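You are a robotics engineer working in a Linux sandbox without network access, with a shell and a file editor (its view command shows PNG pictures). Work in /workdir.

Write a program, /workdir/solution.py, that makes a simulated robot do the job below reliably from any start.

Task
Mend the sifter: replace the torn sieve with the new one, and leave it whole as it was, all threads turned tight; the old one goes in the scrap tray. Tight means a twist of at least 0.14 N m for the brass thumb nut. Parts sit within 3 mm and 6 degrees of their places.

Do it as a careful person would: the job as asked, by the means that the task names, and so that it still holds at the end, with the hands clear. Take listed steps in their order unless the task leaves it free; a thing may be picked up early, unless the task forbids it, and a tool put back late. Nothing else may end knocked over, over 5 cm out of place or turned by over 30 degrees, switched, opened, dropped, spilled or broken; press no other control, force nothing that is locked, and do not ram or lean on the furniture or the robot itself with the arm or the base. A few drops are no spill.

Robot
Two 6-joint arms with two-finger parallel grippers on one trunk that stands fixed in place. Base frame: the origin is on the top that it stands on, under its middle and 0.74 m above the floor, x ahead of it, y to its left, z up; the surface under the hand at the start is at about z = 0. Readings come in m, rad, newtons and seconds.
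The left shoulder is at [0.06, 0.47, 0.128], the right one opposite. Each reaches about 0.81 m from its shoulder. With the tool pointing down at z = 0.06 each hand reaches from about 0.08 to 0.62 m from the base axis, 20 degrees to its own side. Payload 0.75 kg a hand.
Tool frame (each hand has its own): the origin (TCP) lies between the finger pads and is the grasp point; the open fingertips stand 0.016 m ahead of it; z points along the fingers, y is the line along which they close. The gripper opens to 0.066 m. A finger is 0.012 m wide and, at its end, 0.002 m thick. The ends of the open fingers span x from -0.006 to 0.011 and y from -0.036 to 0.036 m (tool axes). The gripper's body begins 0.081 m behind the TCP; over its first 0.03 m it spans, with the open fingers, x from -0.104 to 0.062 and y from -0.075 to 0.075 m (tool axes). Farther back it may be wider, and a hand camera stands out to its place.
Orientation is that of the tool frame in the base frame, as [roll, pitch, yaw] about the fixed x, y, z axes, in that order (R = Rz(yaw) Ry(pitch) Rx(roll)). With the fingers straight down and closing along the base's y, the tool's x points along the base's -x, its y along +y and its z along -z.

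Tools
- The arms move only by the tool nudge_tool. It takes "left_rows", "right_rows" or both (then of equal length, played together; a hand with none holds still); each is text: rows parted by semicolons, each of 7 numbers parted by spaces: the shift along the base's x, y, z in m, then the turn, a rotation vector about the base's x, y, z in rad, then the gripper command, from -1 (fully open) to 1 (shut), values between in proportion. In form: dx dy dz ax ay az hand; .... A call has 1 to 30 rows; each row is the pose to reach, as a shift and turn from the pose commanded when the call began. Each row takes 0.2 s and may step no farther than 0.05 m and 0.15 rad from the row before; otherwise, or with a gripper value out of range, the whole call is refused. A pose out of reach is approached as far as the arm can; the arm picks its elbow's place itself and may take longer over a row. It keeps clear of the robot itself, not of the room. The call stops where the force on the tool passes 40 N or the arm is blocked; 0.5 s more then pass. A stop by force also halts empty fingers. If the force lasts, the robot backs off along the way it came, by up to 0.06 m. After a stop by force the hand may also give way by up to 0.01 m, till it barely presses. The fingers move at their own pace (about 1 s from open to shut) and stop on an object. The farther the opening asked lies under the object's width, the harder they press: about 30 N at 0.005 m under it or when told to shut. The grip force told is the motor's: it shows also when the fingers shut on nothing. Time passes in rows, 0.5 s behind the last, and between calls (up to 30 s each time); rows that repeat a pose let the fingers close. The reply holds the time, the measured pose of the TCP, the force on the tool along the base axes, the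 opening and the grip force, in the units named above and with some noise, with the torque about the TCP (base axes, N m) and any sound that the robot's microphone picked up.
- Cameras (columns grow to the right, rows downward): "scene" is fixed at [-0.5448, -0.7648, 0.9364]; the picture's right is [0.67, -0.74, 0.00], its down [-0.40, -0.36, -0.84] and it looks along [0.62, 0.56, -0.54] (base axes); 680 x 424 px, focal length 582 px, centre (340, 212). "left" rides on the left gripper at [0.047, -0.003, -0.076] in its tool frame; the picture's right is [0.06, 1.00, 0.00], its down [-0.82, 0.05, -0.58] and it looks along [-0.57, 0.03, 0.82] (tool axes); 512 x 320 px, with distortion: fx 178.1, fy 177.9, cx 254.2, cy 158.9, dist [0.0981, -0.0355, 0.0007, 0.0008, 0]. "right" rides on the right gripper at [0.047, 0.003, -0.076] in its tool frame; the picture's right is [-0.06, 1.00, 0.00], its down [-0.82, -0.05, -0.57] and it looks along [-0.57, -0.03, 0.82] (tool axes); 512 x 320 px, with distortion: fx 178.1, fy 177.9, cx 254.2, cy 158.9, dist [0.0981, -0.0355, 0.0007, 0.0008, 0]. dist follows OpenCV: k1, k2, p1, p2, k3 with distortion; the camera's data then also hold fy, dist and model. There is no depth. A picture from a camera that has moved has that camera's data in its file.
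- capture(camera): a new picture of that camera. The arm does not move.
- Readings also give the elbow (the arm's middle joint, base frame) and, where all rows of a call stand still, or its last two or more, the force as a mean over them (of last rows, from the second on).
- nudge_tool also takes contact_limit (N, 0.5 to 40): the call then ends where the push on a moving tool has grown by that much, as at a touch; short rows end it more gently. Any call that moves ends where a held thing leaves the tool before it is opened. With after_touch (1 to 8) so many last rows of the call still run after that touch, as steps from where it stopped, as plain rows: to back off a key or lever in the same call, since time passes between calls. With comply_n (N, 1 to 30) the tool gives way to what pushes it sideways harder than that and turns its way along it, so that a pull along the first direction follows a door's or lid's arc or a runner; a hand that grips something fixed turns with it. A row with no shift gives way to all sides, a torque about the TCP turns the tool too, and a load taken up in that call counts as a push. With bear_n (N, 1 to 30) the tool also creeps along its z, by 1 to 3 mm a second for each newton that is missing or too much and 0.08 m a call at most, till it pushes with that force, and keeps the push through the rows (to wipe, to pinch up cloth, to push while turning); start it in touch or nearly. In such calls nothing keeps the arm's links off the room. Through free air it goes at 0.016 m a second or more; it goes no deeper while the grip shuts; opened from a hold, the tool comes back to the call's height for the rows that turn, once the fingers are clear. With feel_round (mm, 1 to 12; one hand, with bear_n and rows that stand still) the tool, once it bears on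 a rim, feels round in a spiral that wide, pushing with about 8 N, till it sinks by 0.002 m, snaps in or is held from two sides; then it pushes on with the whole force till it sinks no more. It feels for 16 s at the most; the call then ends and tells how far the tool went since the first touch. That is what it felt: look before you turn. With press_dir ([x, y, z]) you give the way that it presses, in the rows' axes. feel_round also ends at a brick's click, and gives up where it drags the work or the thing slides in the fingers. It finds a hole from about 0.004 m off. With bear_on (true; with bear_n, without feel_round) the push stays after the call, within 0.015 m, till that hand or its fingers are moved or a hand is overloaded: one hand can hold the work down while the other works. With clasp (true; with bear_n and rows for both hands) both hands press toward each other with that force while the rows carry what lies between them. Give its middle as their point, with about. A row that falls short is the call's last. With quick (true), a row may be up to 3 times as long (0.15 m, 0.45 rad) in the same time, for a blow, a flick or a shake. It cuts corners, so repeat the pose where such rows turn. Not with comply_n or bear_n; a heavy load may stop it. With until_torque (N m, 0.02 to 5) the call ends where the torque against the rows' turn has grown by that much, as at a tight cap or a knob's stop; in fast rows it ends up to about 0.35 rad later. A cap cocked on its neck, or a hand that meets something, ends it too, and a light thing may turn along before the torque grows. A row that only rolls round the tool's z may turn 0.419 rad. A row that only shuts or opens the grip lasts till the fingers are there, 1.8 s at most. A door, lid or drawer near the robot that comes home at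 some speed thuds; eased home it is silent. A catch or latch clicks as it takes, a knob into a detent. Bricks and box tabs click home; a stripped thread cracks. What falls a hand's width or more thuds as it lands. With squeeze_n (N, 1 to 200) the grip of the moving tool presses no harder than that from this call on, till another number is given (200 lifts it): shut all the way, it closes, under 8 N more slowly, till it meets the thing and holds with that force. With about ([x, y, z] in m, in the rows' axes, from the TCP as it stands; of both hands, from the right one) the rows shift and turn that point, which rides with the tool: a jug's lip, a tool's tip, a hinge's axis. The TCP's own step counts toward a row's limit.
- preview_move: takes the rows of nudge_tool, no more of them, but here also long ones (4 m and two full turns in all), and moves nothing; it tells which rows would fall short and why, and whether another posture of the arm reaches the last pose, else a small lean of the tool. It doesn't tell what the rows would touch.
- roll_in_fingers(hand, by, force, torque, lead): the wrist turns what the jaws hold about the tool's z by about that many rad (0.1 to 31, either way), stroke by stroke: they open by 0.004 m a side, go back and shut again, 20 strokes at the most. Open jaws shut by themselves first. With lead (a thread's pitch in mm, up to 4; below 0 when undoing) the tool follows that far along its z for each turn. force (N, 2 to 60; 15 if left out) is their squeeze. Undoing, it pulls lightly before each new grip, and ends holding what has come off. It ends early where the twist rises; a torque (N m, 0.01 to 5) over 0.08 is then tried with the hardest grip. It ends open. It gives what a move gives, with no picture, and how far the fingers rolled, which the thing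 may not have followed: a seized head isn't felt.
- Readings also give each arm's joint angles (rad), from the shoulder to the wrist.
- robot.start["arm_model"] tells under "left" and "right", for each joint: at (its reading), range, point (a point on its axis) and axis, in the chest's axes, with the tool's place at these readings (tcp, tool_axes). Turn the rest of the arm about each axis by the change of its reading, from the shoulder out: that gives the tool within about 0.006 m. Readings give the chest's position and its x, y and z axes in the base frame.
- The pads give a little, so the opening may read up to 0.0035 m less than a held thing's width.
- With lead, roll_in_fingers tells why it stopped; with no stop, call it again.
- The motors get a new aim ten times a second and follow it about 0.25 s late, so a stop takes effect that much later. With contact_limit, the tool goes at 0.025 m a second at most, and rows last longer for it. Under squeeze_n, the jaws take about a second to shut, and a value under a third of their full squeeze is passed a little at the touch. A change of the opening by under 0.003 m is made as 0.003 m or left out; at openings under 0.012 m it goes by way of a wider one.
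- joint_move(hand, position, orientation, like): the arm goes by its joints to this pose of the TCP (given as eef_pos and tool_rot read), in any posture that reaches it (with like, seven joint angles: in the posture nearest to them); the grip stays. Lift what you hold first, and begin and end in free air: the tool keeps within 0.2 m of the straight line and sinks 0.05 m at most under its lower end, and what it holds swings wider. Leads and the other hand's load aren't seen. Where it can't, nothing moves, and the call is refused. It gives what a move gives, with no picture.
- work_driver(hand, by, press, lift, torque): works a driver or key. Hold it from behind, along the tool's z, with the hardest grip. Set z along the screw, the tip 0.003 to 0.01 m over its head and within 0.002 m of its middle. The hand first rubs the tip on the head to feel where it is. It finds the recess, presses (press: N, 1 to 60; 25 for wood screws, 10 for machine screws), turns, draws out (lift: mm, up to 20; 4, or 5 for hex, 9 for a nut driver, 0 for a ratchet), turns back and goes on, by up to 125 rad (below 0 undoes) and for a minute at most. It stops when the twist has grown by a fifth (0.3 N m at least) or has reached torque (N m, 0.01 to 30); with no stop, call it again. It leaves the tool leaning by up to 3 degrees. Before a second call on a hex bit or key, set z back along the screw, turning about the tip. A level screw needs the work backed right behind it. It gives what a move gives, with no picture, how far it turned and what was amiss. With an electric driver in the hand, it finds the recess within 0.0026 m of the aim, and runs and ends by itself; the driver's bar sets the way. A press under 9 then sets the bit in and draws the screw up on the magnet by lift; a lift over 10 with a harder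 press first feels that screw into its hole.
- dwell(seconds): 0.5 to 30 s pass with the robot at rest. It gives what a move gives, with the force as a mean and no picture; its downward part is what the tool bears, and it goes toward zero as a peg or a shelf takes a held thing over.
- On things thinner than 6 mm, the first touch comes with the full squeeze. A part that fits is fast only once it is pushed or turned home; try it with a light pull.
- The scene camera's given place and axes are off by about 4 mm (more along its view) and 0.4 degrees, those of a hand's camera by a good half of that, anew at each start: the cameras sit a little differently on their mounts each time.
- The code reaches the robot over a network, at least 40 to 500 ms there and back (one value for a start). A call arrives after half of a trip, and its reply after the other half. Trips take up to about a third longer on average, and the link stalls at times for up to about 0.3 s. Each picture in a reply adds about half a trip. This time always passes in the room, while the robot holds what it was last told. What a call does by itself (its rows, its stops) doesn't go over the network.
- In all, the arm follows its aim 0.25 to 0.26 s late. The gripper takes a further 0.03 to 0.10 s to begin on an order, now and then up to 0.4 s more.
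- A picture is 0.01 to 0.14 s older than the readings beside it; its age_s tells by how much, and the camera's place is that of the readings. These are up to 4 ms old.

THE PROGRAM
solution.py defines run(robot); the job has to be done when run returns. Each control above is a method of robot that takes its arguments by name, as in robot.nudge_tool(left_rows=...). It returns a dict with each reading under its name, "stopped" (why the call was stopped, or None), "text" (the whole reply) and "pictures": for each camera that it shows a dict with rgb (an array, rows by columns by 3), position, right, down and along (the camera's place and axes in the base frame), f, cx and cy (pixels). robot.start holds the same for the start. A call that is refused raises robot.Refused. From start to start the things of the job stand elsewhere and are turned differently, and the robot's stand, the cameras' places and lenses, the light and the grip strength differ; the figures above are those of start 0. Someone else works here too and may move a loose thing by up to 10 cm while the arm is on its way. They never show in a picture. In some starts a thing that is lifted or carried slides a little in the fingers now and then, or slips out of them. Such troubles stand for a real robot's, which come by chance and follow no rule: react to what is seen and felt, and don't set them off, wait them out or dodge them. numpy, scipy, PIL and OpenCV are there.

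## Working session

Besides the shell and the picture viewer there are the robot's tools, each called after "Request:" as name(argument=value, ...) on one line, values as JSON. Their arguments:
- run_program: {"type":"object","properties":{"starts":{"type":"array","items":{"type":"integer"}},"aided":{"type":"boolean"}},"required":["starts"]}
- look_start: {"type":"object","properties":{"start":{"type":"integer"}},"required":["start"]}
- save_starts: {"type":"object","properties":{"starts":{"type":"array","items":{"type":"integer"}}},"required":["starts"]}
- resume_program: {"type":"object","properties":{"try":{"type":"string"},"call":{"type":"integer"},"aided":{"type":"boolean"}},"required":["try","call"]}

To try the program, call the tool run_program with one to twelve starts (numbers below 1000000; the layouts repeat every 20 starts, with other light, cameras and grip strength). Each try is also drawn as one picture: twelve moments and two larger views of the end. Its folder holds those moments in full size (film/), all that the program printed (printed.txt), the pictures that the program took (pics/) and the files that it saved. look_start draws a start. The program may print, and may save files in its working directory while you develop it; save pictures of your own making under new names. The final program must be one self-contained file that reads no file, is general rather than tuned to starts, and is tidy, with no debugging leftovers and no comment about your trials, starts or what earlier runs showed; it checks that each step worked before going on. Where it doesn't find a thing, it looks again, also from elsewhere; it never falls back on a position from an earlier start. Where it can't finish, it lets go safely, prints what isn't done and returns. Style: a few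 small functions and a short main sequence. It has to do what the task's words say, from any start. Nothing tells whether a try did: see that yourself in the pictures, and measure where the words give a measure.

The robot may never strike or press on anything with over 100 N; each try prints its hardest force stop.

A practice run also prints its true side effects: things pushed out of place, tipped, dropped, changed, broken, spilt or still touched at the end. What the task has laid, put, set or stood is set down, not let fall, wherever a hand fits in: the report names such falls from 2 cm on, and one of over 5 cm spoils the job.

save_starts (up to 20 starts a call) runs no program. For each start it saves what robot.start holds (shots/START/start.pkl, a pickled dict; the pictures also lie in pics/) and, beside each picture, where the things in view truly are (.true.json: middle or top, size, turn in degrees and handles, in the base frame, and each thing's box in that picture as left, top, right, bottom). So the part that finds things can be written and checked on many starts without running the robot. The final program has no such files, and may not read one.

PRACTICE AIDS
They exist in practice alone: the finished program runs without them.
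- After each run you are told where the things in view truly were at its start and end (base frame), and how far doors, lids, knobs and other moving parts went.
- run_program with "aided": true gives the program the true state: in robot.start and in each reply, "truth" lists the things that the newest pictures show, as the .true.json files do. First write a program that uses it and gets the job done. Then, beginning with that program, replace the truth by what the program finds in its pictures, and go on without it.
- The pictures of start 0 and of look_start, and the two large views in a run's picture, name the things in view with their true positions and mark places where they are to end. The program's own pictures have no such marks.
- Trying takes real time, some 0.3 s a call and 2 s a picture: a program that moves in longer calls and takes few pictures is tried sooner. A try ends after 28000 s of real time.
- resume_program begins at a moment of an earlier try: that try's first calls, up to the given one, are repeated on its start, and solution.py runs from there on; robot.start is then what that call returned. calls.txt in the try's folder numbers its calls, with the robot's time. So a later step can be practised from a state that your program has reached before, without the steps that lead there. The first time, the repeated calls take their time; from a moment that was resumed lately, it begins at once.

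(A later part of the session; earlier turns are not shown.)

```bash
cd /workdir && sed -n 800,1200p main.py
```

```text
    arm.move(pos + rise * UP, rot, pace=0.01)


def stand_up(arm, part, things):
    """Takes a part that is held aslant to its resting place, and leans the hand until it will stand there."""
    arm.move(part.rest * FLAT + arm.pos[2] * UP)
    (origin, held), options = arm.hold, []
    righting = swing((DOWN * held).apply(UP), UP)
    slant = righting.magnitude()
    for yaw in np.arange(0, 2 * np.pi, 0.25):
        for lean in np.minimum(slant, [1.15, 0.95, 0.75, 0.6]):
            rot = turn(yaw) * Rot.from_rotvec(lean * unit(righting.as_rotvec())) * DOWN
            lowest = (rot * held).apply(part.bulk)[:, 2].min()
            pos = part.rest * FLAT + (arm.floor - lowest) * UP - rot.apply(origin)
            turned = abs(yaw_of(rot * held)) if part.period else (rot * arm.rot.inv()).magnitude()
            options.append((3 * (slant - lean) + 0.2 * turned, pos, rot))
    pos, rot = choose(arm, options, obstacles(arm, part, things), 0.1)
    arm.move(pos + 0.1 * UP, rot)
    arm.move(pos + 0.02 * UP, rot, pace=0.015)
    arm.blocked(pos - 0.003 * UP, rot, (8, 10))
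    part.pos, part.rot = pos, LEVEL
    arm.open(0.05)
    arm.move(arm.pos - rot.apply(0.04 * UP) + 0.01 * UP, pace=0.012)
    arm.move(arm.pos + 0.06 * UP)


def lower(arm, part, pos):
    """Lowers the held part gently, the mouth of its bore kept over `pos`; tells whether it got down there."""
    for limit in (8, 13):
        arm.trim(pos, 0.0005, arm.hold[0] - arm.hold[1].apply(part.hub * UP))
        drop = (arm.pos + arm.rot.apply(arm.hold[0]) - pos)[2]
        arm.move(arm.pos - (drop + 0.002) * UP, pace=0.005, contact_limit=limit)
        arm.look_at_load()
        log("  lowered", limit, (part.pos - pos) * 1e3, arm.reply[arm.side + "_wrist_force"])  #dbg
        if part.pos[2] - pos[2] < 0.003:
            return True
    return False


def set_down(arm, part):
    """Stands the held part at its resting place."""
    pos = part.rest + (arm.floor + part.foot) * UP
    arm.travel(*arm.carrying(pos + 0.05 * UP, LEVEL), arm.pos[2])
    arm.look_at_load()
    arm.move(*arm.carrying(pos + 0.015 * UP, LEVEL), pace=0.012)
    lower(arm, part, pos)
    part.rot = LEVEL
    arm.let_go(part.grip + 0.01)


def choose_rests(arm, things):
    """Gives nut and sweeper the two places on this arm's side of the table that leave the most room."""
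    spots = np.array([[x, y * arm.sign, 0] for x in np.arange(0.06, 0.36, 0.01) for y in np.arange(0.13, 0.245, 0.01)])
    taken = [(np.zeros(3), 0.085), (arm.shoulder, 0.12), (things.stand.pos, 0.105)]  # with room for the hand
    taken += [(thing.pos, thing.radius) for thing in things if thing.pos is not None]
    room = np.min([apart(spots, pos) - radius - things.sweeper.radius for pos, radius in taken], 0)
    between = apart(spots[:, None], spots) - things.sweeper.radius - 2 * things.nut.radius
    both = np.minimum(np.minimum.outer(room, room + 0.015), between).clip(max=0.014)
    liking = np.add.outer(-spots[:, 0], 4 * np.abs(spots[:, 1]) - spots[:, 0])  # both near, the nut outermost
    best = np.unravel_index(np.argmax(both + 0.02 * liking), both.shape)
    things.sweeper.rest, things.nut.rest = spots[list(best)]
    log("rests", things.sweeper.rest * 1e3, things.nut.rest * 1e3, "%.3f" % both[best])  #dbg


def sight_post(arm, part, stand):
    """Holds a part over the sifter, a sieve to one side as it hides the rim; tells whether the sifter is still there."""
    over = stand.pos * FLAT + [-0.08 * part.wide, 0, arm.floor + CARRY + part.foot]
    arm.move(*arm.carrying(over, turn(part.heading)))
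    known = stand.pos
    still_there = measure(arm.look_at_load(), stand, FIXED) and apart(stand.pos, known) < 0.008
    stand.pos = known
    return still_there


def slide_on(arm, part, stand, height):
    """Lowers the held part in stages over the post, to `height` above the rim; tells whether it went on."""
    top = POST + part.hub
    arm.move(*arm.carrying(stand.pos * FLAT + part.pos[2] * UP, turn(part.heading)))
    arm.settle(*arm.carrying(stand.pos + (top + 0.022) * UP, turn(part.heading)), 0.003)
    for stage in sorted({top + 0.006, max(top - 0.006, height), height}, reverse=True):
        view = arm.look_at_load()
        if not part.wide:
            measure(view, stand, FIXED)
        if not lower(arm, part, stand.pos + stage * UP):
            arm.send([np.zeros(6)] * 2, bear_n=6, feel_round=3, press_dir=[0, 0, -1])
            log("  felt", arm.reply["text"][-100:].replace("\n", " "))  #dbg
            arm.look_at_load()
            if part.pos[2] - stand.pos[2] - stage > 0.003 and not lower(arm, part, stand.pos + stage * UP):
                return False
    return True


def mount(arm, part, things):
    """Puts the held part on the post; what will not go on is stood back, and the sifter measured afresh."""
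    stand, height = things.stand, part.seat + THREAD * (part is things.nut)
    for _ in range(2):
        if not sight_post(arm, part, stand):
            break
        if slide_on(arm, part, stand, height):
            part.on_post = True
            return arm.let_go(part.grip + 0.01)
        arm.move(arm.pos + (arm.floor + CARRY + part.foot - part.pos[2]) * UP, pace=0.008)
    set_down(arm, part)
    find(arm, stand, things)


# ---------------------------------------------------------------- the thread

def reach_nut(arm, nut):
    arm.open(0.042)
    arm.settle(nut.pos + (TIP + 0.008) * UP, arm.attitude(), 0.002)
    arm.move(nut.pos + (TIP - nut.grip + 0.001) * UP, arm.attitude(), pace=0.008)


def grip_nut(arm, nut, stand, wound, force):
    """Winds the wrist to `wound` and takes the nut on the post's axis; gives the nut's height above its seat."""
    arm.wind(wound)
    view = arm.look()
    if not (measure(view, stand, FIXED) and seen_on_post(view, nut, stand)):
        raise Slipped
    arm.settle(nut.pos + (TIP - nut.grip) * UP, swing(arm.rot.apply(UP), -UP) * arm.rot, 0.001)
    arm.shut(force)
    return nut.pos[2] - stand.pos[2] - nut.seat


def leave_nut(arm):
    arm.wind(0)
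    arm.let_go(0.025)


def unscrew(arm, nut, stand):
    """Turns the nut back until it has risen to the end of its thread, and two strokes more."""
    reach_nut(arm, nut)
    near_end = 0
    for stroke in range(18):
        rise = grip_nut(arm, nut, stand, SWING, 30 if stroke == 0 else 18)
        arm.roll(-2 * SWING)
        log("  undo", stroke, "rise %.1f" % (rise * 1e3), "w %.4f" % arm.width, arm.reply[arm.side + "_wrist_torque"], arm.reply[arm.side + "_wrist_force"])  #dbg
        arm.open(0.042)
        near_end += rise > THREAD - 0.0013
        if near_end == 3:
            return leave_nut(arm)
    raise Stuck("the thumb nut does not come loose")


def screw_on(arm, nut, stand):
    """Runs the nut down until it meets its seat, then turns it slowly with a hard grip until it is tight."""
    reach_nut(arm, nut)
    met = False
    for stroke in range(20):
        low = grip_nut(arm, nut, stand, -SWING, 30 if met else 16) < 0.0015
        if met and low:
            met, tight = False, "torque" in arm.roll(0.7, pace=0.06, until_torque=1.5 * TIGHT)
        else:
            met, tight = "torque" in arm.roll(2 * SWING, pace=0.2 if low else 0.41, until_torque=0.1), False
        log("  screw", stroke, met, tight, "wound %.2f" % arm.wound(), "w %.4f" % arm.width, arm.reply[arm.side + "_wrist_torque"], arm.reply[arm.side + "_wrist_force"])  #dbg
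        arm.open(0.042)
        if tight:
            return leave_nut(arm)
    raise Stuck("the thumb nut does not run down")


# ---------------------------------------------------------------- the job

def recover(arm, part, things):
    """Seeks a part that has fallen, on its way between sifter and resting place, and stands it up."""
    sifter = things.stand.pos
    places = [sifter, (sifter + part.rest) / 2, part.rest, sifter + [-0.04, 0.2 * arm.sign, 0]]
    for around in sorted(places, key=lambda place: apart(place, part.pos)):
        if around is sifter and things.sweeper.on_post:
            persist(take_off, arm, things.sweeper, things)
        if seek_fallen(arm, part, things, around, 0.13, 0.225):
            points = np.vstack([part.points, obstacles(arm, part, things)])
            height = max(points[apart(points, part.pos) < 0.13, 2].max() + 0.04, 0.12) - arm.floor
            views = seek_fallen(arm, part, things, part.points.mean(0), 0.02, height)
            if views:
                pick_fallen(arm, part, things, views)
                return stand_up(arm, part, things)
    raise Stuck(f"the {part.name} was not found")


def locate(arm, part, things):
    """Finds a part on the post, if it may be there, or else standing on the table."""
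    stand = things.stand
    if part.on_post or apart(part.pos, stand.pos) < stand.radius:
        for _ in range(2):
            find(arm, stand, things)
            if seen_on_post(arm.look(), part, stand):
                return
        part.pos = stand.pos
    for _ in range(4 if part.pieces else 0):
        with suppress(Stuck):
            return find(arm, part, things)
        recover(arm, part, things)
    find(arm, part, things)


def note_heading(arm, sweeper, stand):
    """Notes which way the crank points, so that it can be put back as it was."""
    view, seat = arm.look(), stand.pos + sweeper.seat * UP
    rot = view.search(sweeper.paint, seat, 0, rotations(sweeper, 1))[2]
    sweeper.heading = yaw_of(view.fit(sweeper.outline, seat, rot, FIRM).rot)
    log("heading %.1f" % np.degrees(sweeper.heading))  #dbg


# Each of the next three steps looks where its part is, and either finds its work done or has one go at it.

def take_off(arm, part, things):
    locate(arm, part, things)
    if not part.on_post:
        return True
    if things.sweeper.heading is None:
        note_heading(arm, things.sweeper, things.stand)
    if part is things.nut:
        unscrew(arm, part, things.stand)
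        locate(arm, part, things)
    pick(arm, part, things)
    set_down(arm, part)


def scrap(arm, part, things):
    find(arm, things.tray, things)
    locate(arm, part, things)
    if apart(part.pos, things.tray.pos) < 0.02:
        return True
    pick(arm, part, things)
    part.rest = things.tray.pos * FLAT + 0.004 * UP
    set_down(arm, part)


def put_on(arm, part, things):
    stand = things.stand
    locate(arm, part, things)
    if part is things.nut and not things.sweeper.done:
        return persist(put_on, arm, things.sweeper, things)
    if part is things.nut and part.on_post:
        screw_on(arm, part, stand)
        return True
    askew = abs(yaw_of(part.rot * turn(-part.heading)))
    if part.on_post and abs(part.pos[2] - stand.pos[2] - part.seat) < 0.003 and askew < np.radians(3):
        return True
    pick(arm, part, things)
    mount(arm, part, things)


def persist(step, arm, part, things):
    """Repeats a step until it finds its work done. A lost part is sought along the hand's last way."""
    log("STEP", step.__name__, part.name)  #dbg
    part.done = False
    for _ in range(8):
        try:
            if step(arm, part, things):
                part.done = step is not take_off
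                return
        except Slipped:
            log("SLIPPED", part.name, arm.pos * 1e3)  #dbg
            part.pos = (part.pos + arm.pos) / 2
            arm.let_go(0.03)
    raise Stuck(f"the {part.name} could not be brought to its place")


def get_ready(arm):
    arm.go_home()
    for step in ([-0.06, 0, -0.06], [0, -0.08 * arm.sign, 0], [0.06, 0, 0]):
        if arm.calibrate():
            return arm.open(0.05)
        arm.move(arm.pos + step, DOWN)
    raise Stuck(f"the {arm.side} camera does not show the fingers")


def mend(left, right, things):
    stand, tray, nut, sweeper, torn, new = things
    get_ready(right)
    get_ready(left)
    find(left, stand, things)
    find(left, new, things)
    near, working = left if stand.pos[1] > 0.005 else right, left
    for step, arm, part in ((take_off, near, nut), (take_off, near, sweeper), (scrap, right, torn),
                            (put_on, left, new), (put_on, near, sweeper), (put_on, near, nut)):
        if arm is not working:
            working.go_home()
            working = arm
            find(arm, stand, things)
        if nut.rest is None:
            if arm is right:
                find(arm, tray, things)
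            choose_rests(arm, things)
        persist(step, arm, part, things)


def withdraw(arm):
    """Stands down what the hand still holds, and takes the hand clear."""
    if arm.load:
        with suppress(Slipped):
            arm.move(arm.pos * FLAT + 0.22 * UP, pace=0.01)
            set_down(arm, arm.load)
    arm.open(0.05)
    arm.go_home()


def run(robot):
    arms, things = (Arm(robot, "left"), Arm(robot, "right")), make_things()
    try:
        mend(*arms, things)
    except (Stuck, robot.Refused) as reason:
        print("Stopped:", reason)
    for arm in arms:
        with suppress(robot.Refused):
            withdraw(arm)
    for part in things:
        if part.goal and not part.done:
            print(f"Not done: the {part.name} is not {part.goal}")
```

```bash
cd /workdir && cat build.py ed.py droptail.py drops.sh ev.sh lg.sh t27.py t28.py rp.py
```

```text
import sys
src=open('/workdir/main.py').read()
if sys.argv[1]=='clean':
    out=''.join(l for l in src.splitlines(True) if not l.rstrip().endswith('#dbg'))
else:
    out=src+open('/workdir/devtail.py').read()+'RESUME = %r\n'%((sys.argv[2],int(sys.argv[3])) if len(sys.argv)>2 else None,)
open('/workdir/solution.py','w').write(out)
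# usage: from ed import *; rep(a,b); save()
s=open('/workdir/main.py').read()
def rep(a,b,n=1):
    global s
    assert s.count(a)==n or (n==0 and a in s),(s.count(a),a)
    s=s.replace(a,b)
def between(a,b,new):
    global s
    i=s.index(a); j=s.index(b,i); s=s[:i]+new+s[j:]
def save(): open('/workdir/main.py','w').write(s)
# ---- dev only: lets go of parts on purpose, to practise the recovery
import zlib
_send, _take, _init = Arm.send, Arm.take, Arm.__init__
PLAN = None; COUNT = {}
def init(self, robot, side):
    global PLAN
    _init(self, robot, side); self.drop_at = None
    if PLAN is None:
        rng = np.random.default_rng(zlib.crc32(np.asarray(robot.start['pictures']['scene']['rgb']).tobytes()) + SEED)
        kinds = list(KINDS); w = np.array(list(KINDS.values()), float)
        PLAN = {kinds[i]: rng.uniform(.04, .14) if rng.random() < NEAR else rng.uniform(.14, .4) for i in rng.choice(len(kinds), NDROPS, False, w / w.sum())}
        log('PLAN', PLAN)
def take(self, part, *a):
    _take(self, part, *a); self.walked = 0
    step = [f.name for f in traceback.extract_stack() if f.name in ('take_off', 'put_on', 'scrap', 'recover')][-1]
    self.drop_at = PLAN.pop((step, part.name), None)
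def send(self, rows, **o):
    if self.load and self.drop_at:
        path = self.walked + np.cumsum(np.linalg.norm(np.diff(np.vstack([np.zeros(6), rows])[:, :3], axis=0), axis=1)); self.walked = path[-1]
        if path[-1] > self.drop_at:
            k = max(int(np.argmax(path > self.drop_at)), 0); self.drop_at = None; sag = self.aim - self.read.apply(UP)
            rows = (list(rows) + [rows[-1]] * 3)[:min(k + 4, 30)]
            text = ';'.join(' '.join('%.5f' % v for v in [*r, 1 if i < k else -0.1]) for i, r in enumerate(rows))
            self.robot.nudge_tool(**{self.side + '_rows': text}); log('DROP', self.load.name, '%.3f' % path[k])
            self.note(self.robot.nudge_tool(**self.written([np.zeros(6)] * 2)))
            self.aim, self.slack = unit(self.read.apply(UP) + sag), np.zeros(6)
            if self.width < .01: raise Slipped
            return ''
    return _send(self, rows, **o)
Arm.send, Arm.take, Arm.__init__ = send, take, init
#!/bin/bash
# drops.sh SEED NDROPS NEAR "KINDS dict" [TRY N]: dev build that drops parts on purpose
python3 build.py dev $5 $6
echo "SEED, NDROPS, NEAR, KINDS = $1, $2, $3, $4" >> solution.py
cat droptail.py >> solution.py
#!/bin/bash
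# ev.sh RUN.. : the events of runs, each DROP/SLIPPED followed by the next truth line
for r in "$@"; do echo "== $r"; ./lg.sh $r 0 9999 | awk '/PLAN|DROP|SLIPPED|fallen|chose|near q|SOUND|Traceback|Error/{print; if(/SLIPPED/||/chose/)w=1; next} / T /{if(w&&NF>4){print; w=0}}' | cut -c1-${W:-150}; done
#!/bin/bash
# lg.sh run from to [extra grep -v]
awk -v a=$2 -v b=$3 '$1+0>=a && $1+0<=b && $1 ~ /^[0-9]+$/' runs/$1/out.txt | grep -v -E "${4:-ZZZ}" | sed 's/stopped in row \([0-9]*\) ([a-z]* hand): /r\1 /; s/the force on the tool changed by as much as was asked/FORCE/; s/; the commanded pose now lies on the row.s line, as far along as the tool got/ (line)/; s/; the commanded pose is now the measured one/ (meas)/; s/  */ /g; s/\[ /[/g' | cut -c1-${W:-170}
import rp,glob,os,numpy as np,main as M,collections
M.log=lambda *a:None
R=collections.defaultdict(list)
def shade(v,pos,r,h):
    way=np.arctan2(*(v.place-pos)[1::-1])+np.linspace(-.9,.9,9)
    return v.sample(v.tone['light'],v.project(pos+np.c_[r*np.cos(way),r*np.sin(way),0*way+h])[None])[0].mean()
for d in sorted(glob.glob('runs/02[0123]_*')):
    run=os.path.basename(d); V,view=rp.replay(run)
    for i,x in V.items():
        u=[u for u in x['uses'] if u['kind']=='measure' and u['name']=='thumb nut' and u['out'][0]]
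        t=[t for t in x['truth'] or [] if 'nut' in t['name']]
        if not u or not t or t[0]['centre'][2]>.02: continue
        v=view(i); p=u[0]['out'][1]
        prof=np.array([shade(v,p,r,0) for r in np.arange(.003,.0111,.0005)])
        dip=max(min(prof[:k].max(),prof[k+1:].max())-prof[k] for k in range(1,len(prof)-1))
        R[t[0]['tilt']>90,x['pos'][2]<.07].append((dip,run,i))
        if t[0]['tilt']>90 or len(R[False,True])<3: print(run,i,t[0]['tilt'],'%.3f'%x['pos'][2],np.round(prof-prof[-1],2).tolist())
for k in sorted(R): print(k,len(R[k]),[(round(float(a),3),b,c) for a,b,c in sorted(R[k])[-4:]])
import rp,numpy as np,main as M,time,mont
M.log=lambda *a:None
ims=[]
for run in ('023_start1','023_start7'):
    V,view=rp.replay(run); T=M.make_things(); part=T.torn
    for i,x in V.items():
        u=[u for u in x['uses'] if u['kind']=='measure' and u['name']=='torn sieve' and not u['out'][0]]
        if not u or len(ims)%4==3 and 0: continue
        v=view(i,u[0]); p=u[0]['pos']; t=[t for t in x['truth'] if 'torn' in t['name']]
        if not t or i>290: continue
        t=t[0]; t0=time.time()
        tilts=[M.Rot.from_rotvec(a) for r in (.13,.26,.39,.52) for a in M.ring(r,0,int(36*r)+2)[:,:3]]; p=v.search(part.paint[-2:],p,.03,[M.LEVEL])[1]
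        g=[(q,r) for r in tilts for q in v.along_ray(p,(.008,.02,.032))]
        f=v.best_fit(part.outline,g,M.FREE); f2=v.fit(part.outline,f.pos,f.rot,M.FREE)
        print(run,i,'%.1f %.2f'%f[:2],'%.1f %.2f'%f2[:2],(f2.pos-f2.rot.apply(.02*M.UP))*1e3,'%.0f'%np.degrees(f2.rot.magnitude()),t['centre'],t['tilt'],'%.1fs'%(time.time()-t0))
        if len(ims)<6: ims.append(rp.draw(v,[f2.pos+f2.rot.apply(part.outline[:,:3])],2,(130,380,0,200),i))
mont.montage(ims,3,'tmp/a.png')
# replays a run with its own solution.py; gives views and fit inputs by call number
import importlib.util,sys,copy,cv2,numpy as np,os,pickle,mont,io,contextlib
np.set_printoptions(precision=1,suppress=True,linewidth=200,sign=' ')
def replay(run):
    import main
    cache=f'/workdir/runs/{run}/views.pkl'
    if not os.path.exists(cache):
        spec=importlib.util.spec_from_file_location('old',f'/workdir/runs/{run}/solution.py'); M=importlib.util.module_from_spec(spec); sys.modules['old']=M; spec.loader.exec_module(M)
        M.RESUME=(run,10**6); V={}; look=M.Arm.look; ms=M.measure; sp=M.seen_on_post; ll=M.Arm.look_at_load
        def lk(s):
            v=look(s); i=len(M.REC.calls); r=M.REC.calls[-1][2]
            V[i]=dict(pic=r['pictures'][s.side],truth=r.get('truth'),place=v.place,axes=v.axes,clear=v.clear.astype(bool),pos=s.pos,rot=s.rot,width=s.width,side=s.side,floor=s.floor,uses=[]); return v
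        def use(kind,view,part,**k):
            V[len(M.REC.calls)]['uses'].append(dict(kind=kind,name=part.name,pos=part.pos,rot=part.rot,clear=np.packbits(view.clear>0),**k)); return V[len(M.REC.calls)]['uses'][-1]
        def measure(view,part,stiff,*h):
            u=use('measure',view,part,stiff=stiff,hints=h); o=ms(view,part,stiff,*h); u['out']=(o,part.pos,part.rot); return o
        def seen(view,part,stand):
            u=use('post',view,part,stand=stand.pos); o=sp(view,part,stand); u['out']=(o,part.pos,part.rot); return o
        def lal(s):
            h=s.hold; v=ll(s); u=use('held',v,s.load,hold=h); u['out']=s.hold; return v
        M.Arm.look=lk; M.measure=measure; M.seen_on_post=seen; M.Arm.look_at_load=lal
        try:
            with contextlib.redirect_stdout(io.StringIO()): M.run(None,'/workdir/tmp/replay.txt')
        except M.Done: pass
        except Exception as e: print('replay ended',repr(e))
        np.set_printoptions(precision=1)
        pickle.dump(V,open(cache,'wb'))
    V=pickle.load(open(cache,'rb'))
    def view(i,u=None):
        d=V[i]; v=main.View(d['pic'],d['place'],d['axes']); v.clear=d['clear'].astype(np.float32)
        if u: v.clear=np.unpackbits(u['clear']).reshape(v.clear.shape).astype(np.float32)
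        return v
    return V,view
def draw(v,curves,sc=2,box=None,tag=''):
    im=cv2.resize((255*(v.rgb[...,::-1]/255)**.8).astype(np.uint8),None,fx=sc,fy=sc,interpolation=cv2.INTER_CUBIC)
    for P in curves:
        for u in v.project(P): cv2.circle(im,tuple(np.round(np.clip((u+.5)*sc-.5,-999,9999)*16).astype(int).tolist()),12,(0,255,0),-1,cv2.LINE_AA,4)
    if box: im=im[int(box[2]*sc):int(box[3]*sc),int(box[0]*sc):int(box[1]*sc)].copy()
    cv2.putText(im,str(tag),(2,im.shape[0]-6),0,0.5,(0,255,0),1)
    return im
```

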